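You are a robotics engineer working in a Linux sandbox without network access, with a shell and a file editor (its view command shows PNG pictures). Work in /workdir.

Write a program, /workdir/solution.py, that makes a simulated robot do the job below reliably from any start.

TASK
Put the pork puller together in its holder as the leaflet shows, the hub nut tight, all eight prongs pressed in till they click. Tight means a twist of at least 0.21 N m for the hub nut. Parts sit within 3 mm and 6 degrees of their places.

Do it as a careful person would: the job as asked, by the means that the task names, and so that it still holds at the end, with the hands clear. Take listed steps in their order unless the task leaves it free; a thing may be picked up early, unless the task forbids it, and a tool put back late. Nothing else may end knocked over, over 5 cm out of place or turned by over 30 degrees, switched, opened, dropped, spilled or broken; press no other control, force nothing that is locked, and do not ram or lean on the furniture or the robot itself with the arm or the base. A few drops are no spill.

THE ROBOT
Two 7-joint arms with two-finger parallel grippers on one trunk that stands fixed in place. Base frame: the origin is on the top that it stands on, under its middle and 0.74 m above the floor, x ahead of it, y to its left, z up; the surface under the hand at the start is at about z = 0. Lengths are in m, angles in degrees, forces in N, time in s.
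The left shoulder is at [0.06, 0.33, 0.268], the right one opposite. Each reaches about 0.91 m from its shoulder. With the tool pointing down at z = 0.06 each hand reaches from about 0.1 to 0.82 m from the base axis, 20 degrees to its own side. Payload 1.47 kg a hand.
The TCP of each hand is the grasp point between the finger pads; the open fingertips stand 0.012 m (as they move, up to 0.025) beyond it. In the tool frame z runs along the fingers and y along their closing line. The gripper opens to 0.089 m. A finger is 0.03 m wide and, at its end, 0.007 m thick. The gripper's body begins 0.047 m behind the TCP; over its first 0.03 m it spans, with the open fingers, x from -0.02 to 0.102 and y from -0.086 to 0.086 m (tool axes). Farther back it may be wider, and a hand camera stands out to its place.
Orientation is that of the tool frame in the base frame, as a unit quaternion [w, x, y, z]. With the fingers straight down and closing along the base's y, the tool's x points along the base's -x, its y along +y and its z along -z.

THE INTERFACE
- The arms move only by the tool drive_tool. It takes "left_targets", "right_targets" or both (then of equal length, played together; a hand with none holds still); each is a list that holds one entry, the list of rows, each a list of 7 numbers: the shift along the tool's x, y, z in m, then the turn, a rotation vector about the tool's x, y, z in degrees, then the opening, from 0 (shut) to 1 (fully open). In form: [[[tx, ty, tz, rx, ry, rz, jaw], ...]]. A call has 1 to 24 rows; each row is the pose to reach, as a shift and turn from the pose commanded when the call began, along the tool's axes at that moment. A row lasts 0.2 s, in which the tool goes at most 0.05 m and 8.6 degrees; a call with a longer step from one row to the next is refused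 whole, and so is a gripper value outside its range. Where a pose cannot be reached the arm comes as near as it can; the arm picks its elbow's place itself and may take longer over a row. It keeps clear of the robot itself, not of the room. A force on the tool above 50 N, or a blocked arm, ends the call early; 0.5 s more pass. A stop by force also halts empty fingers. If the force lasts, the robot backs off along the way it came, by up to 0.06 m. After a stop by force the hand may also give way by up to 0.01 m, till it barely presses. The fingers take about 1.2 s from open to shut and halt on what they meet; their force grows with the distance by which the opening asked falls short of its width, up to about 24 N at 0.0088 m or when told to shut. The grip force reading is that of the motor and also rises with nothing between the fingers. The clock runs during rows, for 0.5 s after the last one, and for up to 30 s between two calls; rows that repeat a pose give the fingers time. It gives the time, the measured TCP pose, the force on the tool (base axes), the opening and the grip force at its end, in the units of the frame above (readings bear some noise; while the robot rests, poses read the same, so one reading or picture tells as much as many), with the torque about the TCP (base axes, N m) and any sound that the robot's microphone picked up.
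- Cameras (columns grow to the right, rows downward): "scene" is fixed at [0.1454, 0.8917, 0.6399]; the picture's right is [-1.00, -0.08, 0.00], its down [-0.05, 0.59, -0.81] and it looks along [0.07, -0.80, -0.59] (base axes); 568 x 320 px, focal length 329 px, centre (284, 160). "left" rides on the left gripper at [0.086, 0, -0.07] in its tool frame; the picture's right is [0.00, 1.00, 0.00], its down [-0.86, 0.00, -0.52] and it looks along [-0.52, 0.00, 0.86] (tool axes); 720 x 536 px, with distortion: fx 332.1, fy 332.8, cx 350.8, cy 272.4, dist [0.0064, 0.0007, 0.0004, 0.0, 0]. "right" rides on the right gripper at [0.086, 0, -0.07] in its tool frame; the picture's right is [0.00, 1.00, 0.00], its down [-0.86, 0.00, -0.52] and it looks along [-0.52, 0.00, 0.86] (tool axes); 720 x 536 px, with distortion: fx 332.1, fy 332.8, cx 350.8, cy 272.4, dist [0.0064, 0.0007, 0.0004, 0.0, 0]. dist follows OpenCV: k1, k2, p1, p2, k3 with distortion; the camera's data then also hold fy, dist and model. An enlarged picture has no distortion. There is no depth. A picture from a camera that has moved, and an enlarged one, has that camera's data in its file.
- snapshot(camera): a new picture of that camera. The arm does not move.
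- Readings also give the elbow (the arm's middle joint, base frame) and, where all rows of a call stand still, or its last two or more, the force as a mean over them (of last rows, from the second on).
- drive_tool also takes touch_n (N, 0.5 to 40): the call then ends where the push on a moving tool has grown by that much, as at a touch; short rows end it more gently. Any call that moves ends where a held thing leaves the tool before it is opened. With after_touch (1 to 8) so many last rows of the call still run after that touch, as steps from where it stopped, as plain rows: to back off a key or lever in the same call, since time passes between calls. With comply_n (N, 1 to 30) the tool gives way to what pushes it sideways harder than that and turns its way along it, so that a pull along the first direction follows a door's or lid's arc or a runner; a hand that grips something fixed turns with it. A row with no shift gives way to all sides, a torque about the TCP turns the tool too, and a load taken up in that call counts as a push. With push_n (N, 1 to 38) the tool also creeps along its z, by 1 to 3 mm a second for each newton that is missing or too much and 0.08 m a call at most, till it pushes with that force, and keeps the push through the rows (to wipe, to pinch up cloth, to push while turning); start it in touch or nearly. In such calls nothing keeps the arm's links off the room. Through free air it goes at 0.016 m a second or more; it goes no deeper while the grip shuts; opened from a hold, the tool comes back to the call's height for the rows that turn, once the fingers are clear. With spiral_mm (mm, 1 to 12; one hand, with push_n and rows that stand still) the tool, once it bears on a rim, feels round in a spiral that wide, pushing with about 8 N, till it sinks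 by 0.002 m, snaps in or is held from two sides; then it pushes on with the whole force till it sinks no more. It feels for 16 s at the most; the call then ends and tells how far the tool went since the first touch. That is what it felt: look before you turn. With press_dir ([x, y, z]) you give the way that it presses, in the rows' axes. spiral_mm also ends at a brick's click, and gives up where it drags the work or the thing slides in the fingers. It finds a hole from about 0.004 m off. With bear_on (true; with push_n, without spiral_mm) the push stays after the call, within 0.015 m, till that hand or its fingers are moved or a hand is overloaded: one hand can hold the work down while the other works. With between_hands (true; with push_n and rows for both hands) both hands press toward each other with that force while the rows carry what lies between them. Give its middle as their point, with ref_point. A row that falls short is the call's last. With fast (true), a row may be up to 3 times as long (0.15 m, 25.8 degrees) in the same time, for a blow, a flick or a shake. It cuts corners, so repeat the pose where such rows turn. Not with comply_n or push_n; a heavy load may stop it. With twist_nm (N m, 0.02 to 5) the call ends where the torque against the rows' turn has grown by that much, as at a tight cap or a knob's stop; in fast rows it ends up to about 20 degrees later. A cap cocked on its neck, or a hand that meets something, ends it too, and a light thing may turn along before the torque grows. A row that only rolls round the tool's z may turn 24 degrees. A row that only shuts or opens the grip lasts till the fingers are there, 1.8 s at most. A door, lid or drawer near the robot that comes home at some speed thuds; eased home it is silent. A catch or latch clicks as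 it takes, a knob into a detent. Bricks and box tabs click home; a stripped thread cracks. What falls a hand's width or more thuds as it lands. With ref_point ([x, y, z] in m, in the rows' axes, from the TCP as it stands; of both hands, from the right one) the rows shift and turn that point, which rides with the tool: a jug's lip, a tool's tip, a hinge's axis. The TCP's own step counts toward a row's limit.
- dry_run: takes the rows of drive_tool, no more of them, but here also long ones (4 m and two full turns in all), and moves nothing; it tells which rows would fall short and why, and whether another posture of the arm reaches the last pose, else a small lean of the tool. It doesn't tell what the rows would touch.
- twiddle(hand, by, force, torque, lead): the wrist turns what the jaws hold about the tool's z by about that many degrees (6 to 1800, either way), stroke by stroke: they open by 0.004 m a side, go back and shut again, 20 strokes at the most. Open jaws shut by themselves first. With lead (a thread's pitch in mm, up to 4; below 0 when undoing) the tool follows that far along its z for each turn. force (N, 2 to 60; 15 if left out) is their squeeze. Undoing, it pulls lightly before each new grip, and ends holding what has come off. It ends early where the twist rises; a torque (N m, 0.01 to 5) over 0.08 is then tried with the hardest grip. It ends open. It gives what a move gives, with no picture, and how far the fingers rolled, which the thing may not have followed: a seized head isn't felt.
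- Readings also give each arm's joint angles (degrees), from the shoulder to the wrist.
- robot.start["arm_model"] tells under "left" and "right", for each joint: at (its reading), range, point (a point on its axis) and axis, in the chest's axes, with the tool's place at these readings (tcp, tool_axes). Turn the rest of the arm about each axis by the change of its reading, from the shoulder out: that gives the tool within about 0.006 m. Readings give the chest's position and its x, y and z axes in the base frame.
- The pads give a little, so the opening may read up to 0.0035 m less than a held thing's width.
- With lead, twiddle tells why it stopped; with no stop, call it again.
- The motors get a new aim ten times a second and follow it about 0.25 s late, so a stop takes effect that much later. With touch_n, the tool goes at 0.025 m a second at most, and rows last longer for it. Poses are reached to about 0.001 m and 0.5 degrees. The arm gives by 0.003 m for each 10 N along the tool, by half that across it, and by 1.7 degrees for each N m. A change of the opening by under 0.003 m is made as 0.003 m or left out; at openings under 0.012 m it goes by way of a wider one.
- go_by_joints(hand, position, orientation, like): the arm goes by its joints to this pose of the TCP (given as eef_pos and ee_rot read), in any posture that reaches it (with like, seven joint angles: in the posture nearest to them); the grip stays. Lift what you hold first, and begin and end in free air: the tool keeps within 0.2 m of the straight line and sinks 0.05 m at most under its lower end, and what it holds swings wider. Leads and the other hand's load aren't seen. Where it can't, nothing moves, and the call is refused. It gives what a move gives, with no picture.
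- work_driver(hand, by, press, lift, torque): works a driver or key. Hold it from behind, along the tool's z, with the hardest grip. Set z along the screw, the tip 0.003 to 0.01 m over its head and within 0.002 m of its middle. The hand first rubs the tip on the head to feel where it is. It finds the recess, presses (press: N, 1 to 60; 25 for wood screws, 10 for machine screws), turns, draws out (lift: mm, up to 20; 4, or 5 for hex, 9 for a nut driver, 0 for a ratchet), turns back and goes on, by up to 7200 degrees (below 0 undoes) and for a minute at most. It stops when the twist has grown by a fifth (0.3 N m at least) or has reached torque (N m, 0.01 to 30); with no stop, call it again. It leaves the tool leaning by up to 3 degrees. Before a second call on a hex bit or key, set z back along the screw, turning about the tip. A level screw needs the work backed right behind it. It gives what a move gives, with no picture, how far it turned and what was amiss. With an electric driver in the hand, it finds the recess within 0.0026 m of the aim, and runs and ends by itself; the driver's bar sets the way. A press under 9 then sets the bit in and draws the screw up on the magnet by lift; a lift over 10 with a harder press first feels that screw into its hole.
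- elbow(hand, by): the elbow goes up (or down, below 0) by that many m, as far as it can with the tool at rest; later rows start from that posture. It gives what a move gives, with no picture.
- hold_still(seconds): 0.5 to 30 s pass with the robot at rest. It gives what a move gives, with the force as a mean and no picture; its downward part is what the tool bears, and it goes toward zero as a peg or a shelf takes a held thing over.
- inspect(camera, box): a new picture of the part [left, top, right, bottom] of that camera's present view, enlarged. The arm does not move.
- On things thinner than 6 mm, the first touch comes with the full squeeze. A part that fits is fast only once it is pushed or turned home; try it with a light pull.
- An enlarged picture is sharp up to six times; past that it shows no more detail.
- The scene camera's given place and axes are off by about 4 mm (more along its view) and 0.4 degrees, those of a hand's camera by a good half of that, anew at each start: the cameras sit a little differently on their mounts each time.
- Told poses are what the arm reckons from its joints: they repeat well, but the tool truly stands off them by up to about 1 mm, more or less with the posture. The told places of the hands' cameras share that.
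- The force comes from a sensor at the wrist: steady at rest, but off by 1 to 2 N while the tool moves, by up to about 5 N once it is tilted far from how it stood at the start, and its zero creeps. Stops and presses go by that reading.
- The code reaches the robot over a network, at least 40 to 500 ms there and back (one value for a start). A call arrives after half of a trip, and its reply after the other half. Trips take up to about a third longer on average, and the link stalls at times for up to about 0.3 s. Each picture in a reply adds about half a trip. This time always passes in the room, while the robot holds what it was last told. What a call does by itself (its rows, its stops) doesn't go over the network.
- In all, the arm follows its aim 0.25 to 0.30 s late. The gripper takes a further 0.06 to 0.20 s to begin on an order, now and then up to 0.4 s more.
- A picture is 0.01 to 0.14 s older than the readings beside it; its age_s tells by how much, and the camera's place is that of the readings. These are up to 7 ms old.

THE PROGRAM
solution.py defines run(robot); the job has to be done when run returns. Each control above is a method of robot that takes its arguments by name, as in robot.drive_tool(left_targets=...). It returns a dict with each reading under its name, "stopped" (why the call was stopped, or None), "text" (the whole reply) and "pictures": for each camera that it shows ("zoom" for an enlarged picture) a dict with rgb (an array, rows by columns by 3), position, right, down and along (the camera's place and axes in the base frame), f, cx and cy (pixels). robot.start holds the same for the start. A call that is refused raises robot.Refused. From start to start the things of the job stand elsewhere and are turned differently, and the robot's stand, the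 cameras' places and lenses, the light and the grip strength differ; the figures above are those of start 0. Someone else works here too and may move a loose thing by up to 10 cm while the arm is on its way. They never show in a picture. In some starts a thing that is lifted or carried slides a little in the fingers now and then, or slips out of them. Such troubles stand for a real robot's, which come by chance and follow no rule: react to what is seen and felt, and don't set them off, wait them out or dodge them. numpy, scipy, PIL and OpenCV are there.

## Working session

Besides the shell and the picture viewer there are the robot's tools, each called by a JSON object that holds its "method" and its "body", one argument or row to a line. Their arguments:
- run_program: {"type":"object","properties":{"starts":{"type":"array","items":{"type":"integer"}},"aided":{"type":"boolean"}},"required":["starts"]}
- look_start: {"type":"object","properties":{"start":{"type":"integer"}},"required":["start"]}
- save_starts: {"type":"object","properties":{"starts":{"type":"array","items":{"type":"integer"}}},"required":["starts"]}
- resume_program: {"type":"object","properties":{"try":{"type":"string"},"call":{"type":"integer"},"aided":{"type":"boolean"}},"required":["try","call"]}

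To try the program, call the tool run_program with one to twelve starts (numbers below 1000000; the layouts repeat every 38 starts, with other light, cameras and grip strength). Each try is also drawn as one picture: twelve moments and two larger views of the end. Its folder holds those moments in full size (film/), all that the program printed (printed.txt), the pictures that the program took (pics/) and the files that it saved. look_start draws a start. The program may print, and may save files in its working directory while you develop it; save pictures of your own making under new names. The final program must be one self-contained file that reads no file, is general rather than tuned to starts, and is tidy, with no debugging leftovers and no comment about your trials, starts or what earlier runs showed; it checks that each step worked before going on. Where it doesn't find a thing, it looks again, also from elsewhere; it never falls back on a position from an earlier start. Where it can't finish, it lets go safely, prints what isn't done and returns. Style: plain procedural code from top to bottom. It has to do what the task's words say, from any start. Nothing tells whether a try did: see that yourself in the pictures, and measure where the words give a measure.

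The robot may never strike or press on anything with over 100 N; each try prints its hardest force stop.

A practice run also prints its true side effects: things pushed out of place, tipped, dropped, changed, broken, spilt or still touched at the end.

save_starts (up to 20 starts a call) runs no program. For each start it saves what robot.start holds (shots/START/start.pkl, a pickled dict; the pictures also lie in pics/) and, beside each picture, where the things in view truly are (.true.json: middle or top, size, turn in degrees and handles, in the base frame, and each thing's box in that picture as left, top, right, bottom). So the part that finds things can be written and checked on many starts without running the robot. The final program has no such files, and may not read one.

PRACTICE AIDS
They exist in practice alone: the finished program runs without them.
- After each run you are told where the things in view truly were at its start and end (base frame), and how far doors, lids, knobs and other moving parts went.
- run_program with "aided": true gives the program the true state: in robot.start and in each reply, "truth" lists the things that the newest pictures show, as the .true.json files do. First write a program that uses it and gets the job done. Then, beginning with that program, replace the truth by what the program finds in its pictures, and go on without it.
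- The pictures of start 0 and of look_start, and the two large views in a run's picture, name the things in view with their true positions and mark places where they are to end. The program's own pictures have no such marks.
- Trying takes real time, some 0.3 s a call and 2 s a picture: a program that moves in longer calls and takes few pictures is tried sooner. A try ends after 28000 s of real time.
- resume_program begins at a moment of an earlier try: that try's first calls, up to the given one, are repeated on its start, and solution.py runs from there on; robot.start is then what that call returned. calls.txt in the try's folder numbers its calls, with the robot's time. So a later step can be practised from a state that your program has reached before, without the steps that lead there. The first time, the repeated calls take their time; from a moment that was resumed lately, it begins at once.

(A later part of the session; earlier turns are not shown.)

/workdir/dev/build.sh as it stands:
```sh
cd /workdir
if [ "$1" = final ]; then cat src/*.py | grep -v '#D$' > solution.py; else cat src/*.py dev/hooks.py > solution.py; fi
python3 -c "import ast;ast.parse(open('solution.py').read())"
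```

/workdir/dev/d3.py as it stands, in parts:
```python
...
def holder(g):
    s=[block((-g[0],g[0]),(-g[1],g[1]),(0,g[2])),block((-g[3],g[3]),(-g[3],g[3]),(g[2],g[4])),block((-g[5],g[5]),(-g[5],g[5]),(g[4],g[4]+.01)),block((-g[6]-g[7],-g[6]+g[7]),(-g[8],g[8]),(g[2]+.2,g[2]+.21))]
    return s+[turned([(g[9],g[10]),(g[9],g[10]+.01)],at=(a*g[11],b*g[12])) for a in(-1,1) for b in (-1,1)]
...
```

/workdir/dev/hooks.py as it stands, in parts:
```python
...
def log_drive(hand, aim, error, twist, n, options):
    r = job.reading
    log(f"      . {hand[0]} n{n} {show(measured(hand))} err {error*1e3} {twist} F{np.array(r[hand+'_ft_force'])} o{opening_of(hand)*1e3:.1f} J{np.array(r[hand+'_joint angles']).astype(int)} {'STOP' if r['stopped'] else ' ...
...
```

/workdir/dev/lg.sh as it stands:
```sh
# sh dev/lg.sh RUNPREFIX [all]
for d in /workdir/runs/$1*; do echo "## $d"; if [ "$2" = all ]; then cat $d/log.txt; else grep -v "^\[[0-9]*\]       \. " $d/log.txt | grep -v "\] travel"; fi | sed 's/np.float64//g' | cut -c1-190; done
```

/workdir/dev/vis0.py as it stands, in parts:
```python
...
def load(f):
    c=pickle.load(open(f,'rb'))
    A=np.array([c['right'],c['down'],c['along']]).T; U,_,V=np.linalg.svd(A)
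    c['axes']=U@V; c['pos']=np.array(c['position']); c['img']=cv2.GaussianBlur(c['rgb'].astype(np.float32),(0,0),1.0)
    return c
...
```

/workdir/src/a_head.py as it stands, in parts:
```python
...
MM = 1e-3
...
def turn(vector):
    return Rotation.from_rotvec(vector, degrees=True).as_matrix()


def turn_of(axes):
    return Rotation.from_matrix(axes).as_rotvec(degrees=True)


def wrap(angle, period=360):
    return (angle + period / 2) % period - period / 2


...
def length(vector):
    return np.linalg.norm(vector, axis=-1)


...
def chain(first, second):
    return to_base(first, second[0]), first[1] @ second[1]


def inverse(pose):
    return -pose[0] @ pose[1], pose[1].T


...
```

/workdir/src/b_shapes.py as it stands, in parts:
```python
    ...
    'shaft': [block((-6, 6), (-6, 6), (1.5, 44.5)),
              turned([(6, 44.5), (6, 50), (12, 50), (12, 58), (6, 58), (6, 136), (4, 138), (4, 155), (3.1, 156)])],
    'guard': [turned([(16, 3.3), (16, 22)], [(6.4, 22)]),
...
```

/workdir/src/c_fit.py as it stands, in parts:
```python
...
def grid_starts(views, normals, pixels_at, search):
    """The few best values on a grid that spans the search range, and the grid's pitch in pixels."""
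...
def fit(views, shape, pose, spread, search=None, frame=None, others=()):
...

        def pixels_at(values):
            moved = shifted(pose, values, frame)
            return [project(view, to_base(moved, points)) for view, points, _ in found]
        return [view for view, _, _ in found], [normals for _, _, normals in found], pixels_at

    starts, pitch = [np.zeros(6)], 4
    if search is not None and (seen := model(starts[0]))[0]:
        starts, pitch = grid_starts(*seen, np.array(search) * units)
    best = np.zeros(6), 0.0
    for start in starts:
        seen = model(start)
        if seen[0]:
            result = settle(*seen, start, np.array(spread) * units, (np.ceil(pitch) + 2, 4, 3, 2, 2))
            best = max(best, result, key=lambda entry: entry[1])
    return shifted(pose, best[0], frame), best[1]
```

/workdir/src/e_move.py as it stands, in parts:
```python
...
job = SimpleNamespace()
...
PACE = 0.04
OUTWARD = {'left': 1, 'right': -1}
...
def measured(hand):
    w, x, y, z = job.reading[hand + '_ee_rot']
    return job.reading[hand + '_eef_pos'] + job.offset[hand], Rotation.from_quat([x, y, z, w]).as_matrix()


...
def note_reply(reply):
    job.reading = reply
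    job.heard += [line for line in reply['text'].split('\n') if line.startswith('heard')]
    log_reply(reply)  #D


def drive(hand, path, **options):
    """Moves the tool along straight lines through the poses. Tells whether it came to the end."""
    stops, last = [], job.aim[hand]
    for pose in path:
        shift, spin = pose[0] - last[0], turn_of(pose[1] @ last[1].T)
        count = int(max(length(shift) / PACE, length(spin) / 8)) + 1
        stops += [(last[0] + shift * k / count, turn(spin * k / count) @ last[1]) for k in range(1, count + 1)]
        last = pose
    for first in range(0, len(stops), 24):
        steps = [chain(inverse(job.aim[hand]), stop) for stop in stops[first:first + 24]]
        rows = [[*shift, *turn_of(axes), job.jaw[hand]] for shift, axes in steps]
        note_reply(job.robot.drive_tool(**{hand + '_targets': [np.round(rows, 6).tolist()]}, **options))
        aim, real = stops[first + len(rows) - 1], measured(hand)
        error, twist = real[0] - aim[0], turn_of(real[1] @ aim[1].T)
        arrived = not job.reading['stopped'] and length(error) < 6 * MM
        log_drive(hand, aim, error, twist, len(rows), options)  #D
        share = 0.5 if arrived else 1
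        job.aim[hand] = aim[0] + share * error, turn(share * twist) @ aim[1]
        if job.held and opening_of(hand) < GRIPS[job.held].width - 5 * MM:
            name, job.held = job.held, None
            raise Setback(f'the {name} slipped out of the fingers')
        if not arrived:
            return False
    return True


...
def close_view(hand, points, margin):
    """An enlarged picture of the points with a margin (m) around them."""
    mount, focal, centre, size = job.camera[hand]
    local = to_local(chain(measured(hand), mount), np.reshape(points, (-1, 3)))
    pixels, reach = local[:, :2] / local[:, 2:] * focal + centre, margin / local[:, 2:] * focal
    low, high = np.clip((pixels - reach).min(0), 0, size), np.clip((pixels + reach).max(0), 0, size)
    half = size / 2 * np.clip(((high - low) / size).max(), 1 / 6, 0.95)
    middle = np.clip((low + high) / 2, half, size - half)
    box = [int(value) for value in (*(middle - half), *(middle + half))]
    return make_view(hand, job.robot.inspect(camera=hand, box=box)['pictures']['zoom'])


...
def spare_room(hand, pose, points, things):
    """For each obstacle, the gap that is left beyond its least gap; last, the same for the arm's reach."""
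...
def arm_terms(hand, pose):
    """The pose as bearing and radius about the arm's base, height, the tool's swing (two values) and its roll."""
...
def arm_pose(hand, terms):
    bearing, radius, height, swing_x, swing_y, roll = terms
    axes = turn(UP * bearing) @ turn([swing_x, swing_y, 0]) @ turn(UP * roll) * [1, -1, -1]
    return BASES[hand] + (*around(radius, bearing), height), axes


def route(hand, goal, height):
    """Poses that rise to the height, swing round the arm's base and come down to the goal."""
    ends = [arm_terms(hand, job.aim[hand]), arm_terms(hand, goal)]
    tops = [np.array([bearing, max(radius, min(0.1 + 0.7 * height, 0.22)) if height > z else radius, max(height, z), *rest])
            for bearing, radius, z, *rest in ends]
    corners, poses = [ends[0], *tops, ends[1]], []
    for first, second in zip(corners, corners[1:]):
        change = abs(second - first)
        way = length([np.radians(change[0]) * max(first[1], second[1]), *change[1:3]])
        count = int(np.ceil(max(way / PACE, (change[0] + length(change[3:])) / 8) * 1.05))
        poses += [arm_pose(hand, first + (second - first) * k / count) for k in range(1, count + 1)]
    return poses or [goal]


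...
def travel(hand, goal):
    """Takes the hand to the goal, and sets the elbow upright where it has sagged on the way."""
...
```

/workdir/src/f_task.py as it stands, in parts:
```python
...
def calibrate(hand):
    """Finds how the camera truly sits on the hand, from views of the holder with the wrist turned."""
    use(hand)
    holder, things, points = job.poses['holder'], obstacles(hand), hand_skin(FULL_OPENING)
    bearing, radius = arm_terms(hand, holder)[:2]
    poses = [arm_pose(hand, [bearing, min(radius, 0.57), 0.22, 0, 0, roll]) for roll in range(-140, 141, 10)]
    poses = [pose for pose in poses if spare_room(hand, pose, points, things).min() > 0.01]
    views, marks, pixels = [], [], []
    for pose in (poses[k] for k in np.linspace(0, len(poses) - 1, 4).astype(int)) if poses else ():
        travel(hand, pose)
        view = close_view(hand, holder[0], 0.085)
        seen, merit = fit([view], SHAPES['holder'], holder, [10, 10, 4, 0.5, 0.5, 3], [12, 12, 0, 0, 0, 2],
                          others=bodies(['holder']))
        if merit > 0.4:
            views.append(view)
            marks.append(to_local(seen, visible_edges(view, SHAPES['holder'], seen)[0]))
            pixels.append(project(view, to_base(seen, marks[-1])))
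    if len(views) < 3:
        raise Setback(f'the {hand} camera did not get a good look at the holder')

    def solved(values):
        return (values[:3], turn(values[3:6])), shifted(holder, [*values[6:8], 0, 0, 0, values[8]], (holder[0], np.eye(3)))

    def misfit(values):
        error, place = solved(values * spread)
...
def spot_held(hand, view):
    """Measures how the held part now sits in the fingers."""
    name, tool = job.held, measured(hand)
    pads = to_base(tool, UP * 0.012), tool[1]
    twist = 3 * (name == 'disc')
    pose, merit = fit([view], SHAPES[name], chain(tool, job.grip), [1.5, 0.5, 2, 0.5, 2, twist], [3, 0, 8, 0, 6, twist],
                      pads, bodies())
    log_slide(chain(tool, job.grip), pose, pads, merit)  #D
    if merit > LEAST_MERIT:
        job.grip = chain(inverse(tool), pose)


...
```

View /workdir/dev/m0.png

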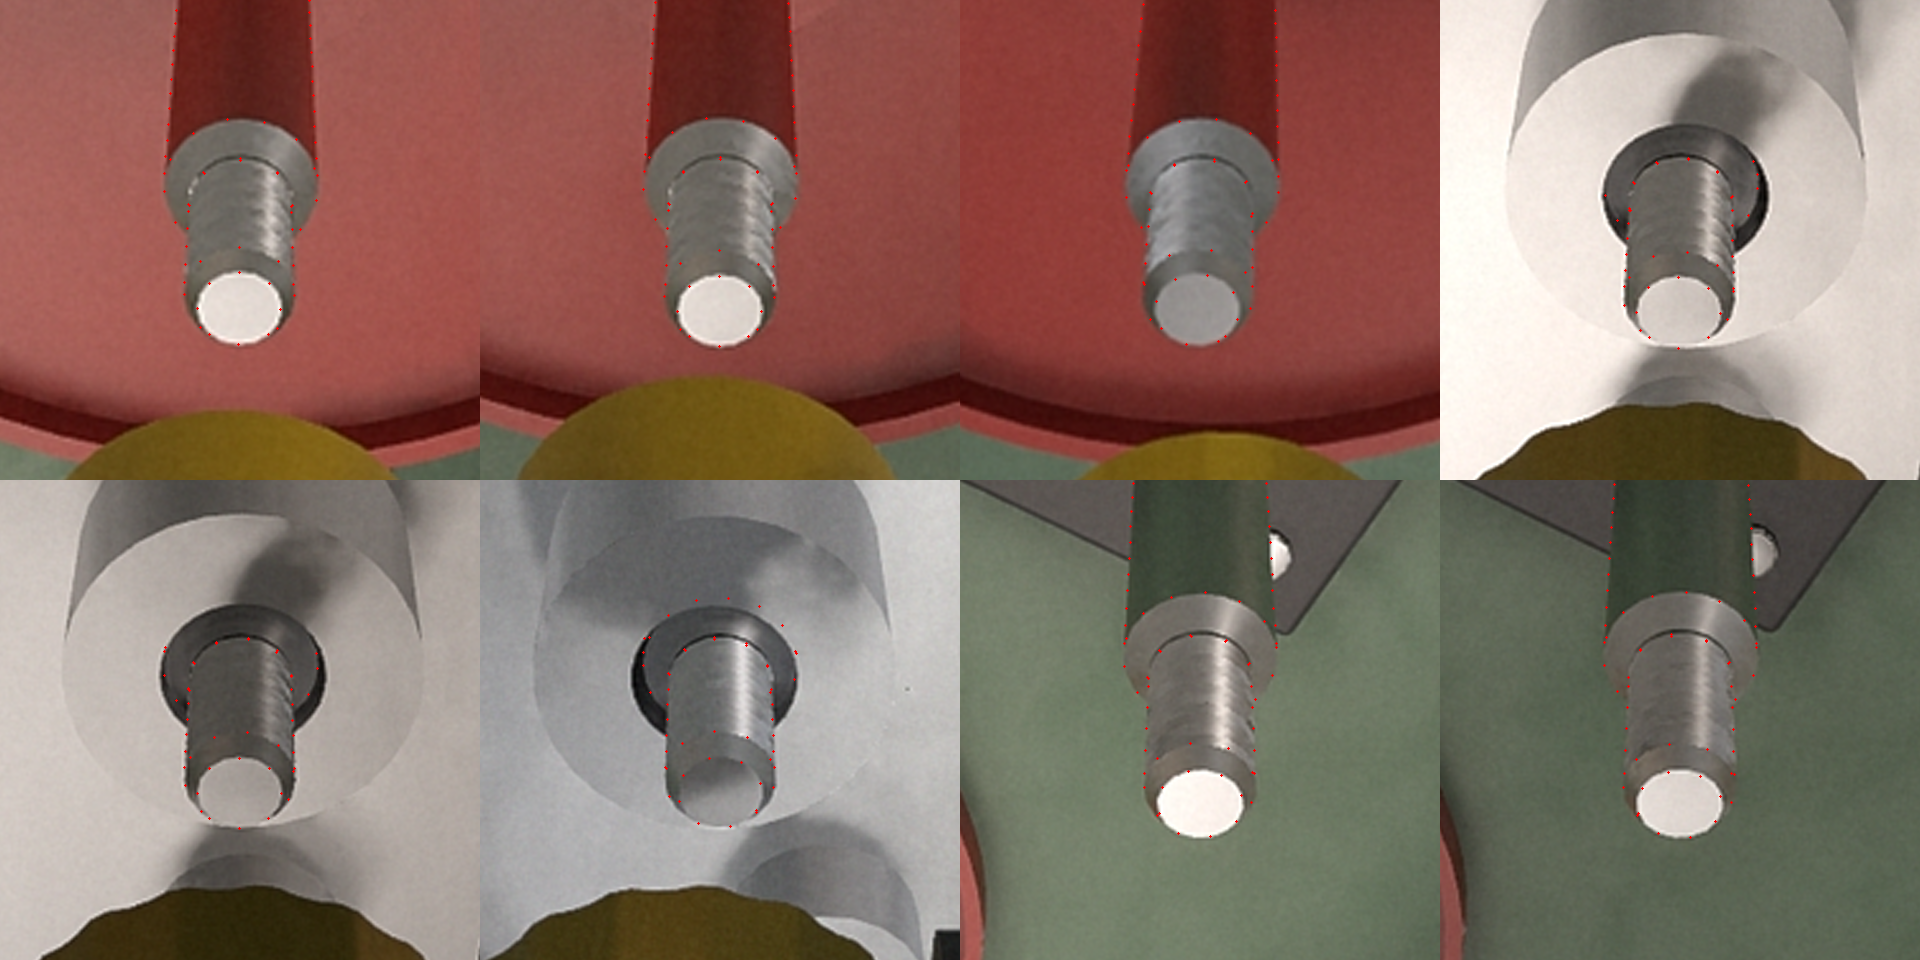

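```bash
cd /workdir; python3 - <<'EOF'
p='src/b_shapes.py'; s=open(p).read()
s=s.replace("(6, 136), (4, 138), (4, 155), (3.1, 156)","(6, 137.8), (4, 140.5), (4, 154), (3, 156)")
open(p,'w').write(s)
p='src/c_fit.py'; s=open(p).read()
s=s.replace("        starts, pitch = grid_starts(*seen, np.array(search) * units)\n","        found, pitch = grid_starts(*seen, np.array(search) * units)\n        starts += found\n")
open(p,'w').write(s)
p='src/e_move.py'; s=open(p).read()
s=s.replace("    half = size / 2 * np.clip(((high - low) / size).max(), 1 / 6, 0.95)\n","    finest = max(1 / 6, 0.2 * MM * focal / local[:, 2].min())\n    half = size / 2 * min(max(*((high - low) / size), finest), 0.95)\n")
s=s.replace('''    ends = [arm_terms(hand, job.aim[hand]), arm_terms(hand, goal)]
''','''    ends, wound = [arm_terms(hand, job.aim[hand]), arm_terms(hand, goal)], job.reading[hand + '_joint angles'][6]
    ends[0][5] = wound + wrap(ends[0][5] - wound)
''')
open(p,'w').write(s)
p='src/f_task.py'; s=open(p).read()
a=s.index("    poses = [arm_pose(hand, [bearing, min(radius, 0.57), 0.22"); b=s.index("        travel(hand, pose)\n        view = close_view(hand, holder[0], 0.085)")
s=s[:a]+'''    views, marks, pixels = [], [], []
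    for share, height in ((0, 0.22), (0.1, 0.11), (0.5, 0.11), (0.9, 0.11), (1, 0.22)):
        poses = [arm_pose(hand, [bearing, min(radius, 0.57), z, 0, 0, roll])
                 for z in (height, height + 0.05) for roll in range(-120, 121, 10)]
        poses = [pose for pose in poses if spare_room(hand, pose, points, things).min() > 0.008]
        poses = [pose for pose in poses if pose[0][2] == poses[0][0][2]]
        if not poses:
            continue
        pose = poses[round(share * (len(poses) - 1))]
'''+s[b:]
s=s.replace("[1.5, 0.5, 2, 0.5, 2, twist], [3, 0, 8, 0, 6, twist]","[2, 0.7, 2, 0.5, 2, twist], [4, 1.2, 8, 0, 6, twist]")
open(p,'w').write(s)
EOF
sh dev/build.sh
```

```text
(no output)
```

{"method": "run_program", "body": {
  "starts": [0,1,6,10,21,28],
  "aided": true
}}

```text
start 0: the program crashed; ended at 49 s after 24 calls; force stops 0; side effects: none; picture: runs/017_start0/film.png
truly, at the start (base frame, m): drive shaft middle [0.304, -0.128, 0.092], turned -105.0 degrees; splash guard middle [0.316, 0.209, 0.011], turned 164.0 degrees; spacer sleeve middle [0.346, 0.391, 0.018], turned 82.0 degrees; prong disc middle [0.205, 0.409, 0.012], turned -109.0 degrees; hub nut middle [0.444, 0.169, 0.009], turned -92.0 degrees; long prong middle [0.304, -0.245, 0.054], turned -105.0 degrees; long prong middle [0.292, -0.291, 0.054], turned -105.0 degrees; long prong middle [0.28, -0.338, 0.054], turned -105.0 degrees; short prong middle [0.258, -0.183, 0.043], turned -105.0 degrees; short prong middle [0.246, -0.23, 0.043], turned -105.0 degrees; short prong middle [0.234, -0.276, 0.043], turned -105.0 degrees; short prong middle [0.222, -0.323, 0.043], turned -105.0 degrees; leaflet middle [0.614, 0.026, 0.133], turned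 -99.0 degrees; drying rack middle [0.278, -0.227, 0.022], turned -105.0 degrees
truly, at the end (base frame, m): drive shaft middle [0.304, -0.128, 0.092], turned -105.0 degrees; splash guard middle [0.316, 0.209, 0.011], turned 164.0 degrees; spacer sleeve middle [0.346, 0.391, 0.018], turned 82.0 degrees; prong disc middle [0.205, 0.409, 0.012], turned -109.0 degrees; hub nut middle [0.444, 0.169, 0.009], turned -92.0 degrees; long prong middle [0.316, -0.199, 0.054], turned -105.0 degrees; long prong middle [0.304, -0.245, 0.054], turned -105.0 degrees; long prong middle [0.292, -0.291, 0.054], turned -105.0 degrees; long prong middle [0.28, -0.338, 0.054], turned -105.0 degrees; short prong middle [0.258, -0.183, 0.043], turned -105.0 degrees; short prong middle [0.246, -0.23, 0.043], turned -105.0 degrees; short prong middle [0.234, -0.276, 0.043], turned -105.0 degrees; short prong middle [0.222, -0.323, 0.043], turned -105.0 degrees; drying rack middle [0.278, -0.227, 0.022], turned -105.0 degrees; leaflet middle [0.614, 0.026, 0.133], turned -99.0 degrees
Traceback (most recent call last):
  File "solution.py", line 1236, in run
    try: _run(Spy(robot))
         ~~~~^^^^^^^^^^^^
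  File "solution.py", line 1153, in run
    begin(robot)
    ~~~~~^^^^^^^
  File "solution.py", line 1230, in begin
    if DBG.resume is None: return _begin(robot)
                                  ~~~~~~^^^^^^^
  File "solution.py", line 1148, in begin
    calibrate('right')
    ~~~~~~~~~^^^^^^^^^
  File "solution.py", line 819, in calibrate
    travel(hand, pose)
    ~~~~~~^^^^^^^^^^^^
  File "solution.py", line 726, in travel
    raise Setback(f'the {hand} hand did not get where it was sent')
<run_path>.Setback: the right hand did not get where it was sent

start 1: the program crashed; ended at 60 s after 24 calls; force stops 0; side effects: none; picture: runs/017_start1/film.png
truly, at the start (base frame, m): drive shaft middle [0.14, -0.003, 0.092], turned -78.0 degrees; splash guard middle [0.294, 0.345, 0.011], turned 153.0 degrees; spacer sleeve middle [0.417, 0.599, 0.018], turned 15.0 degrees; prong disc middle [0.214, 0.612, 0.012], turned -180.0 degrees; hub nut middle [0.441, 0.419, 0.009], turned 54.0 degrees; long prong middle [0.183, -0.061, 0.054], turned -78.0 degrees; long prong middle [0.192, -0.108, 0.054], turned -78.0 degrees; long prong middle [0.202, -0.155, 0.054], turned -78.0 degrees; long prong middle [0.211, -0.202, 0.054], turned -78.0 degrees; leaflet middle [0.592, 0.164, 0.133], turned -89.0 degrees; drying rack middle [0.161, -0.103, 0.022], turned -78.0 degrees
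truly, at the end (base frame, m): drive shaft middle [0.14, -0.003, 0.092], turned -78.0 degrees; splash guard middle [0.294, 0.345, 0.011], turned 153.0 degrees; spacer sleeve middle [0.417, 0.599, 0.018], turned 15.0 degrees; prong disc middle [0.214, 0.612, 0.012], turned -180.0 degrees; hub nut middle [0.441, 0.419, 0.009], turned 54.0 degrees; long prong middle [0.183, -0.061, 0.054], turned -78.0 degrees; long prong middle [0.192, -0.108, 0.054], turned -78.0 degrees; long prong middle [0.202, -0.155, 0.054], turned -78.0 degrees; long prong middle [0.211, -0.202, 0.054], turned -78.0 degrees; short prong middle [0.124, -0.073, 0.043], turned -78.0 degrees; short prong middle [0.133, -0.12, 0.043], turned -78.0 degrees; short prong middle [0.143, -0.167, 0.043], turned -78.0 degrees; short prong middle [0.153, -0.214, 0.043], turned -78.0 degrees; drying rack middle [0.161, -0.103, 0.022], turned -78.0 degrees; leaflet middle [0.592, 0.164, 0.133], turned -89.0 degrees
Traceback (most recent call last):
  File "solution.py", line 1236, in run
    try: _run(Spy(robot))
         ~~~~^^^^^^^^^^^^
  File "solution.py", line 1153, in run
    begin(robot)
    ~~~~~^^^^^^^
  File "solution.py", line 1230, in begin
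    if DBG.resume is None: return _begin(robot)
                                  ~~~~~~^^^^^^^
  File "solution.py", line 1148, in begin
    calibrate('right')
    ~~~~~~~~~^^^^^^^^^
  File "solution.py", line 819, in calibrate
    travel(hand, pose)
    ~~~~~~^^^^^^^^^^^^
  File "solution.py", line 726, in travel
    raise Setback(f'the {hand} hand did not get where it was sent')
<run_path>.Setback: the right hand did not get where it was sent

start 6: the program crashed; ended at 51 s after 24 calls; force stops 0; side effects: none; picture: runs/017_start6/film.png
truly, at the start (base frame, m): drive shaft middle [0.398, -0.17, 0.092], turned -105.0 degrees; splash guard middle [0.173, 0.14, 0.011], turned -92.0 degrees; spacer sleeve middle [0.428, -0.044, 0.018], turned 128.0 degrees; prong disc middle [0.316, 0.335, 0.012], turned -69.0 degrees; hub nut middle [0.43, 0.151, 0.009], turned -149.0 degrees; long prong middle [0.411, -0.24, 0.054], turned -105.0 degrees; long prong middle [0.399, -0.287, 0.054], turned -105.0 degrees; long prong middle [0.386, -0.333, 0.054], turned -105.0 degrees; long prong middle [0.374, -0.379, 0.054], turned -105.0 degrees; short prong middle [0.353, -0.225, 0.043], turned -105.0 degrees; short prong middle [0.341, -0.271, 0.043], turned -105.0 degrees; short prong middle [0.328, -0.318, 0.043], turned -105.0 degrees; short prong middle [0.316, -0.364, 0.043], turned -105.0 degrees; drying rack middle [0.372, -0.269, 0.022], turned -105.0 degrees; leaflet middle [0.612, -0.005, 0.133], turned -97.0 degrees
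truly, at the end (base frame, m): drive shaft middle [0.398, -0.17, 0.092], turned -105.0 degrees; splash guard middle [0.173, 0.14, 0.011], turned -92.0 degrees; spacer sleeve middle [0.428, -0.044, 0.018], turned 128.0 degrees; prong disc middle [0.316, 0.335, 0.012], turned -69.0 degrees; hub nut middle [0.43, 0.151, 0.009], turned -149.0 degrees; long prong middle [0.411, -0.24, 0.054], turned -105.0 degrees; long prong middle [0.399, -0.287, 0.054], turned -105.0 degrees; long prong middle [0.386, -0.333, 0.054], turned -105.0 degrees; long prong middle [0.374, -0.379, 0.054], turned -105.0 degrees; short prong middle [0.353, -0.225, 0.043], turned -105.0 degrees; short prong middle [0.341, -0.271, 0.043], turned -105.0 degrees; short prong middle [0.328, -0.318, 0.043], turned -105.0 degrees; short prong middle [0.316, -0.364, 0.043], turned -105.0 degrees; drying rack middle [0.372, -0.269, 0.022], turned -105.0 degrees; leaflet middle [0.612, -0.005, 0.133], turned -97.0 degrees
Traceback (most recent call last):
  File "solution.py", line 1236, in run
    try: _run(Spy(robot))
         ~~~~^^^^^^^^^^^^
  File "solution.py", line 1153, in run
    begin(robot)
    ~~~~~^^^^^^^
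  File "solution.py", line 1230, in begin
    if DBG.resume is None: return _begin(robot)
                                  ~~~~~~^^^^^^^
  File "solution.py", line 1148, in begin
    calibrate('right')
    ~~~~~~~~~^^^^^^^^^
  File "solution.py", line 819, in calibrate
    travel(hand, pose)
    ~~~~~~^^^^^^^^^^^^
  File "solution.py", line 726, in travel
    raise Setback(f'the {hand} hand did not get where it was sent')
<run_path>.Setback: the right hand did not get where it was sent

start 10: the program crashed; ended at 57 s after 24 calls; force stops 0; side effects: none; picture: runs/017_start10/film.png
truly, at the start (base frame, m): drive shaft middle [0.242, -0.203, 0.092], turned -94.0 degrees; splash guard middle [0.214, 0.153, 0.011], turned -94.0 degrees; spacer sleeve middle [0.345, 0.165, 0.018], turned -41.0 degrees; prong disc middle [0.221, 0.373, 0.012], turned -110.0 degrees; hub nut middle [0.543, 0.35, 0.009], turned 146.0 degrees; long prong middle [0.267, -0.27, 0.054], turned -94.0 degrees; long prong middle [0.264, -0.318, 0.054], turned -94.0 degrees; long prong middle [0.26, -0.366, 0.054], turned -94.0 degrees; long prong middle [0.256, -0.414, 0.054], turned -94.0 degrees; short prong middle [0.207, -0.265, 0.043], turned -94.0 degrees; short prong middle [0.204, -0.313, 0.043], turned -94.0 degrees; short prong middle [0.2, -0.361, 0.043], turned -94.0 degrees; short prong middle [0.196, -0.409, 0.043], turned -94.0 degrees; leaflet middle [0.537, -0.174, 0.133], turned -105.0 degrees; drying rack middle [0.234, -0.305, 0.022], turned -94.0 degrees
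truly, at the end (base frame, m): drive shaft middle [0.242, -0.203, 0.092], turned -94.0 degrees; splash guard middle [0.214, 0.153, 0.011], turned -94.0 degrees; spacer sleeve middle [0.345, 0.165, 0.018], turned -41.0 degrees; prong disc middle [0.221, 0.373, 0.012], turned -110.0 degrees; hub nut middle [0.543, 0.35, 0.009], turned 146.0 degrees; long prong middle [0.267, -0.27, 0.054], turned -94.0 degrees; long prong middle [0.264, -0.318, 0.054], turned -94.0 degrees; long prong middle [0.26, -0.366, 0.054], turned -94.0 degrees; short prong middle [0.207, -0.265, 0.043], turned -94.0 degrees; short prong middle [0.204, -0.313, 0.043], turned -94.0 degrees; leaflet middle [0.537, -0.174, 0.133], turned -105.0 degrees; drying rack middle [0.234, -0.305, 0.022], turned -94.0 degrees
Traceback (most recent call last):
  File "solution.py", line 1236, in run
    try: _run(Spy(robot))
         ~~~~^^^^^^^^^^^^
  File "solution.py", line 1153, in run
    begin(robot)
    ~~~~~^^^^^^^
  File "solution.py", line 1230, in begin
    if DBG.resume is None: return _begin(robot)
                                  ~~~~~~^^^^^^^
  File "solution.py", line 1148, in begin
    calibrate('right')
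    ~~~~~~~~~^^^^^^^^^
  File "solution.py", line 819, in calibrate
    travel(hand, pose)
    ~~~~~~^^^^^^^^^^^^
  File "solution.py", line 726, in travel
    raise Setback(f'the {hand} hand did not get where it was sent')
<run_path>.Setback: the right hand did not get where it was sent

start 21: the program crashed; ended at 59 s after 24 calls; force stops 0; side effects: none; picture: runs/017_start21/film.png
truly, at the start (base frame, m): drive shaft middle [0.208, 0.09, 0.092], turned -109.0 degrees; splash guard middle [0.305, 0.453, 0.011], turned 7.0 degrees; spacer sleeve middle [0.099, 0.427, 0.018], turned -145.0 degrees; prong disc middle [0.291, 0.684, 0.012], turned -93.0 degrees; hub nut middle [0.432, 0.615, 0.009], turned 82.0 degrees; long prong middle [0.216, 0.019, 0.054], turned -109.0 degrees; long prong middle [0.201, -0.027, 0.054], turned -109.0 degrees; long prong middle [0.185, -0.072, 0.054], turned -109.0 degrees; long prong middle [0.17, -0.118, 0.054], turned -109.0 degrees; leaflet middle [0.597, 0.227, 0.133], turned -80.0 degrees; drying rack middle [0.175, -0.007, 0.022], turned -109.0 degrees
truly, at the end (base frame, m): drive shaft middle [0.208, 0.09, 0.092], turned -109.0 degrees; splash guard middle [0.305, 0.453, 0.011], turned 7.0 degrees; spacer sleeve middle [0.099, 0.427, 0.018], turned -145.0 degrees; prong disc middle [0.291, 0.684, 0.012], turned -93.0 degrees; hub nut middle [0.432, 0.615, 0.009], turned 82.0 degrees; long prong middle [0.216, 0.019, 0.054], turned -109.0 degrees; long prong middle [0.201, -0.027, 0.054], turned -109.0 degrees; long prong middle [0.185, -0.072, 0.054], turned -109.0 degrees; long prong middle [0.17, -0.118, 0.054], turned -109.0 degrees; short prong middle [0.159, 0.038, 0.043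], turned -109.0 degrees; short prong middle [0.144, -0.008, 0.043], turned -109.0 degrees; short prong middle [0.128, -0.053, 0.043], turned -109.0 degrees; short prong middle [0.113, -0.099, 0.043], turned -109.0 degrees; drying rack middle [0.175, -0.007, 0.022], turned -109.0 degrees; leaflet middle [0.597, 0.227, 0.133], turned -80.0 degrees
Traceback (most recent call last):
  File "solution.py", line 1236, in run
    try: _run(Spy(robot))
         ~~~~^^^^^^^^^^^^
  File "solution.py", line 1153, in run
    begin(robot)
    ~~~~~^^^^^^^
  File "solution.py", line 1230, in begin
    if DBG.resume is None: return _begin(robot)
                                  ~~~~~~^^^^^^^
  File "solution.py", line 1148, in begin
    calibrate('right')
    ~~~~~~~~~^^^^^^^^^
  File "solution.py", line 819, in calibrate
    travel(hand, pose)
    ~~~~~~^^^^^^^^^^^^
  File "solution.py", line 718, in travel
    arrived = drive(hand, clear_route(hand, goal))
  File "solution.py", line 514, in drive
    note_reply(job.robot.drive_tool(**{hand + '_targets': [np.round(rows, 6).tolist()]}, **options))
               ~~~~~~~~~~~~~~~~~~~~^^^^^^^^^^^^^^^^^^^^^^^^^^^^^^^^^^^^^^^^^^^^^^^^^^^^^^^^^^^^^^^^
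  File "solution.py", line 1215, in call
    out = getattr(s.r, k)(**kw)
Refused: row 1 steps farther than a row can; nothing moved

start 28: the program crashed; ended at 48 s after 24 calls; force stops 0; side effects: none; picture: runs/017_start28/film.png
truly, at the start (base frame, m): drive shaft middle [0.353, -0.35, 0.092], turned -92.0 degrees; splash guard middle [0.226, -0.005, 0.011], turned 119.0 degrees; spacer sleeve middle [0.411, 0.068, 0.018], turned 130.0 degrees; prong disc middle [0.265, 0.228, 0.012], turned 109.0 degrees; hub nut middle [0.333, -0.266, 0.009], turned 177.0 degrees; long prong middle [0.38, -0.416, 0.054], turned -92.0 degrees; long prong middle [0.378, -0.464, 0.054], turned -92.0 degrees; long prong middle [0.376, -0.512, 0.054], turned -92.0 degrees; long prong middle [0.375, -0.56, 0.054], turned -92.0 degrees; short prong middle [0.32, -0.413, 0.043], turned -92.0 degrees; short prong middle [0.318, -0.461, 0.043], turned -92.0 degrees; short prong middle [0.316, -0.509, 0.043], turned -92.0 degrees; short prong middle [0.315, -0.557, 0.043], turned -92.0 degrees; drying rack middle [0.349, -0.452, 0.022], turned -92.0 degrees; leaflet middle [0.535, -0.205, 0.133], turned -86.0 degrees
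truly, at the end (base frame, m): drive shaft middle [0.353, -0.35, 0.092], turned -92.0 degrees; splash guard middle [0.226, -0.005, 0.011], turned 119.0 degrees; spacer sleeve middle [0.411, 0.068, 0.018], turned 130.0 degrees; prong disc middle [0.265, 0.228, 0.012], turned 109.0 degrees; hub nut middle [0.333, -0.266, 0.009], turned 177.0 degrees; long prong middle [0.38, -0.416, 0.054], turned -92.0 degrees; long prong middle [0.378, -0.464, 0.054], turned -92.0 degrees; long prong middle [0.376, -0.512, 0.054], turned -92.0 degrees; long prong middle [0.375, -0.56, 0.054], turned -92.0 degrees; short prong middle [0.32, -0.413, 0.043], turned -92.0 degrees; short prong middle [0.318, -0.461, 0.043], turned -92.0 degrees; short prong middle [0.316, -0.509, 0.043], turned -92.0 degrees; short prong middle [0.315, -0.557, 0.043], turned -92.0 degrees; leaflet middle [0.535, -0.205, 0.133], turned -86.0 degrees; drying rack middle [0.349, -0.452, 0.022], turned -92.0 degrees; peg board middle [0.275, 0.825, 0.015], turned -90.0 degrees
Traceback (most recent call last):
  File "solution.py", line 1236, in run
    try: _run(Spy(robot))
         ~~~~^^^^^^^^^^^^
  File "solution.py", line 1153, in run
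    begin(robot)
    ~~~~~^^^^^^^
  File "solution.py", line 1230, in begin
    if DBG.resume is None: return _begin(robot)
                                  ~~~~~~^^^^^^^
  File "solution.py", line 1148, in begin
    calibrate('right')
    ~~~~~~~~~^^^^^^^^^
  File "solution.py", line 819, in calibrate
    travel(hand, pose)
    ~~~~~~^^^^^^^^^^^^
  File "solution.py", line 726, in travel
    raise Setback(f'the {hand} hand did not get where it was sent')
<run_path>.Setback: the right hand did not get where it was sent
```

```bash
cd /workdir; for d in runs/017*; do echo $d; tail -1 $d/log.txt; grep "calibrate" $d/log.txt; done
```

```text
runs/017_start0
[49] end real 50s cpu 12s
runs/017_start1
[60] end real 57s cpu 12s
runs/017_start10
[57] end real 56s cpu 13s
runs/017_start21
[58] end real 58s cpu 13s
runs/017_start28
[48] end real 49s cpu 13s
runs/017_start6
[51] end real 51s cpu 13s
```

```bash
cd /workdir; sh dev/lg.sh 017_start6 all | tail -14; sh dev/lg.sh 017_start21 all | tail -8; python3 - <<'EOF'
import json,glob,collections
C=collections.defaultdict(list)
for s in range(38):
    seen={}
    for cam in ('scene','left','right'):
        for t in json.load(open(f'/workdir/shots/{s}/pics/000_{cam}.true.json'))['things']: seen[t['name']]=t
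    for n,t in seen.items(): C[n].append((s,t.get('centre',t.get('top')),t['size']))
for n,l in C.items(): print(n,len(l), l if len(l)<25 else '')
EOF
```

```text
[26] find holder (275.0 -49.2 0.0 y-0.2 t0.0) q0.75 (274.8 -49.2 0.0 y179.8 t0.0) q0.58
[26] find rack (373.0 -266.1 0.0 y-104.6 t0.0) q0.50 (366.4 -283.6 0.0 y75.5 t0.0) q0.23
[26] find guard (177.9 139.9 0.0 y0.0 t0.0) q0.51
[26] find disc (314.9 339.3 0.0 y20.8 t0.0) q0.45 (320.6 335.3 0.0 y21.2 t0.0) q0.36
[26] find sleeve (433.7 -44.3 0.0 y0.0 t0.0) q0.78 (427.0 -42.6 0.0 y0.0 t0.0) q0.78
[26] find nut (434.7 154.0 0.0 y0.0 t0.0) q0.77 (434.7 154.0 0.0 y0.0 t0.0) q0.77
[26] travel right to [ 0.28 -0.05  0.22] top 0.362 slack 30.0
[41]       . r n19 (274.5 -49.8 219.9 y-67.4 t179.9) err [-0.51 -0.59 -0.1 ] [-0.1   0.06  0.03] F[-0.1  0.2  0.1] o88.7 J[-27 -58  60 135  47  85  77] 
[42]    fit#1 v7 holder (272.2 -49.1 2.1 y-0.1 t0.1) moved [-2.84  0.09  2.07] q0.83
[42] travel right to [ 0.28 -0.05  0.11] top 0.218 slack -19.6
[48]       . r n24 (274.6 -49.5 186.4 y-170.8 t179.7) err [-0.29 -0.16 25.09] [ 0.3  -0.04 77.94] F[-0.1  0.1 -0.1] o88.7 J[-32 -68  64 138  57  89 175] 
[49] travel right to [ 0.28 -0.05  0.11] top 0.184 slack 28.1
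[50]       . r n24 (274.4 -49.0 186.8 y-170.8 t179.7) err [-0.51  0.28 57.7 ] [  0.26  -0.42 177.46] F[0. 0. 0.] o88.7 J[-32 -68  64 138  57  89 175] 
[51] end real 51s cpu 13s
[32] travel right to [0.26 0.2  0.22] top 0.363 slack 16.4
[47]       . r n21 (256.3 205.6 222.0 y-50.2 t179.7) err [0.26 0.37 2.  ] [ 0.31 -0.15 -0.04] F[-0.1 -0.3 -0.1] o88.7 J[-55 -47 100  89  47  82  91] 
[49]    fit#1 v7 holder (272.0 249.2 -0.1 y-0.0 t0.1) moved [-0.92 -2.02 -0.14] q0.83
[49] travel right to [0.26 0.2  0.11] top 0.219 slack -26.0
[55]       . r n24 (256.3 205.7 192.7 y-139.1 t179.6) err [ 0.2   0.39 30.9 ] [ 0.15 -0.43 92.32] F[ 0.   0.  -0.1] o88.7 J[-53 -58  92  91  58  86 175] 
[56] travel right to [0.26 0.2  0.11] top 0.193 slack -16.1
[58]       . r n24 (256.6 205.3 192.5 y-139.1 t179.7) err [ 0.49 -0.06  1.76] [   0.09    0.56 -177.47] F[ 0.1  0.  -0.1] o88.7 J[-54 -58  92  91  58  86 175] 
[58] end real 58s cpu 13s
drive shaft 38 
splash guard 38 
spacer sleeve 37 
prong disc 35 
hub nut 37 
long prong 38 
short prong 34 
leaflet 38 
drying rack 34 
```

```bash
cd /workdir; python3 - <<'EOF'
p='src/e_move.py'; s=open(p).read()
s=s.replace('''    ends, wound = [arm_terms(hand, job.aim[hand]), arm_terms(hand, goal)], job.reading[hand + '_joint angles'][6]
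''','''    ends = [arm_terms(hand, job.aim[hand]), arm_terms(hand, goal)]
    wound = job.reading[hand + '_joint angles'][6] * OUTWARD[hand]
''')
a=s.index("def drive(hand"); b=s.index("        log_drive(")
s=s[:a]+'''def in_rows(last, path):
    """The path with poses put in, so that no step is longer than a row may be."""
    stops = []
    for pose in path:
        shift, spin = pose[0] - last[0], turn_of(pose[1] @ last[1].T)
        count = int(max(length(shift) / PACE, length(spin) / 8)) + 1
        stops += [(last[0] + shift * k / count, turn(spin * k / count) @ last[1]) for k in range(1, count + 1)]
        last = pose
    return stops


def drive(hand, path, **options):
    """Moves the tool along straight lines through the poses. Tells whether it came to the end."""
    while path:
        path = in_rows(job.aim[hand], path)
        stops, path = path[:24], path[24:]
        steps = [chain(inverse(job.aim[hand]), stop) for stop in stops]
        rows = [[*shift, *turn_of(axes), job.jaw[hand]] for shift, axes in steps]
        note_reply(job.robot.drive_tool(**{hand + '_targets': [np.round(rows, 6).tolist()]}, **options))
        aim, real = stops[-1], measured(hand)
        error, twist = real[0] - aim[0], turn_of(real[1] @ aim[1].T)
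        arrived = not job.reading['stopped'] and length(error) < 6 * MM and length(twist) < 3
'''+s[b:]
open(p,'w').write(s)
import cv2,numpy as np
ims=[cv2.imread(f'runs/017_start28/view{i:03d}.png') for i in range(1,7)]
cv2.imwrite('dev/m0.png',cv2.resize(np.vstack([np.hstack(ims[:3]),np.hstack(ims[3:])]),None,fx=0.75,fy=0.75,interpolation=cv2.INTER_AREA))
EOF
sh dev/build.sh
```

```text
(no output)
```

View /workdir/dev/m0.png

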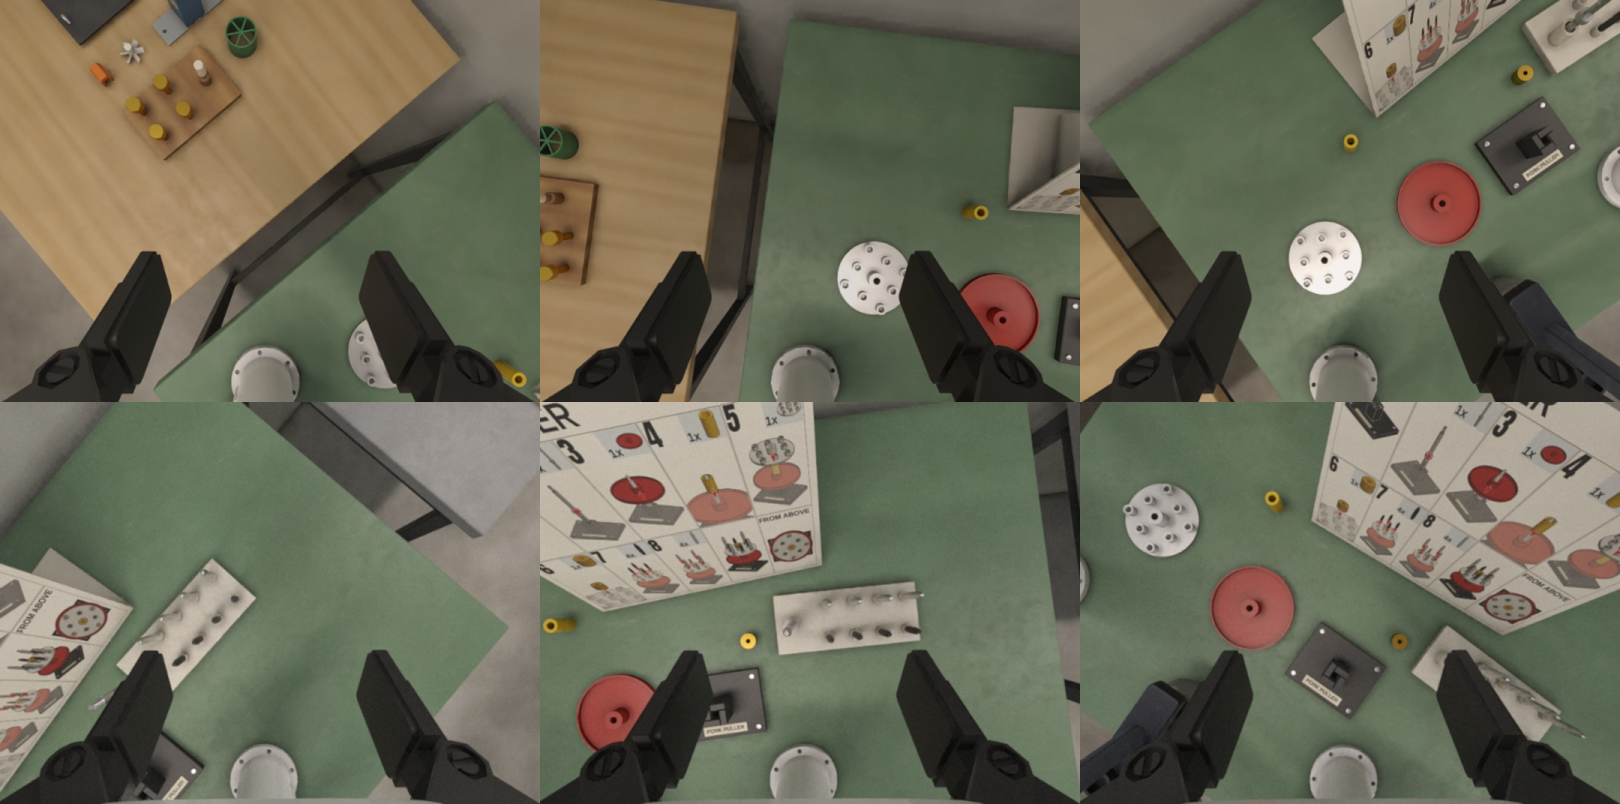

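{"method": "run_program", "body": {
  "starts": [6],
  "aided": true
}}

```text
start 6: the program ran to its end; ended at 559 s after 272 calls; force stops 0; side effects: pl prong is still touched; picture: runs/018_start6/film.png
truly, at the start (base frame, m): drive shaft middle [0.398, -0.17, 0.092], turned -105.0 degrees; splash guard middle [0.173, 0.14, 0.011], turned -92.0 degrees; spacer sleeve middle [0.428, -0.044, 0.018], turned 128.0 degrees; prong disc middle [0.316, 0.335, 0.012], turned -69.0 degrees; hub nut middle [0.43, 0.151, 0.009], turned -149.0 degrees; long prong middle [0.411, -0.24, 0.054], turned -105.0 degrees; long prong middle [0.399, -0.287, 0.054], turned -105.0 degrees; long prong middle [0.386, -0.333, 0.054], turned -105.0 degrees; long prong middle [0.374, -0.379, 0.054], turned -105.0 degrees; short prong middle [0.353, -0.225, 0.043], turned -105.0 degrees; short prong middle [0.341, -0.271, 0.043], turned -105.0 degrees; short prong middle [0.328, -0.318, 0.043], turned -105.0 degrees; short prong middle [0.316, -0.364, 0.043], turned -105.0 degrees; drying rack middle [0.372, -0.269, 0.022], turned -105.0 degrees; leaflet middle [0.612, -0.005, 0.133], turned -97.0 degrees
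truly, at the end (base frame, m): drive shaft middle [0.27, -0.05, 0.094], turned -90.0 degrees; splash guard middle [0.27, -0.05, 0.085], turned -59.0 degrees; spacer sleeve middle [0.27, -0.05, 0.114], turned 143.0 degrees; prong disc middle [0.271, -0.05, 0.144], turned -90.0 degrees; hub nut middle [0.27, -0.05, 0.165], turned 161.0 degrees; long prong middle [0.41, -0.24, 0.054], turned -104.0 degrees; long prong middle [0.398, -0.287, 0.054], turned -104.0 degrees; long prong middle [0.386, -0.333, 0.054], turned -104.0 degrees; long prong middle [0.374, -0.38, 0.054], turned -104.0 degrees; short prong middle [0.298, -0.022, 0.166], turned -92.0 degrees; short prong middle [0.243, -0.022, 0.166], turned -88.0 degrees; short prong middle [0.243, -0.078, 0.207], turned -180.0 degrees; short prong middle [0.316, -0.365, 0.043], turned -104.0 degrees; drying rack middle [0.372, -0.269, 0.022], turned -104.0 degrees; leaflet middle [0.612, -0.005, 0.133], turned -97.0 degrees
the short prong 3 does not go in
```

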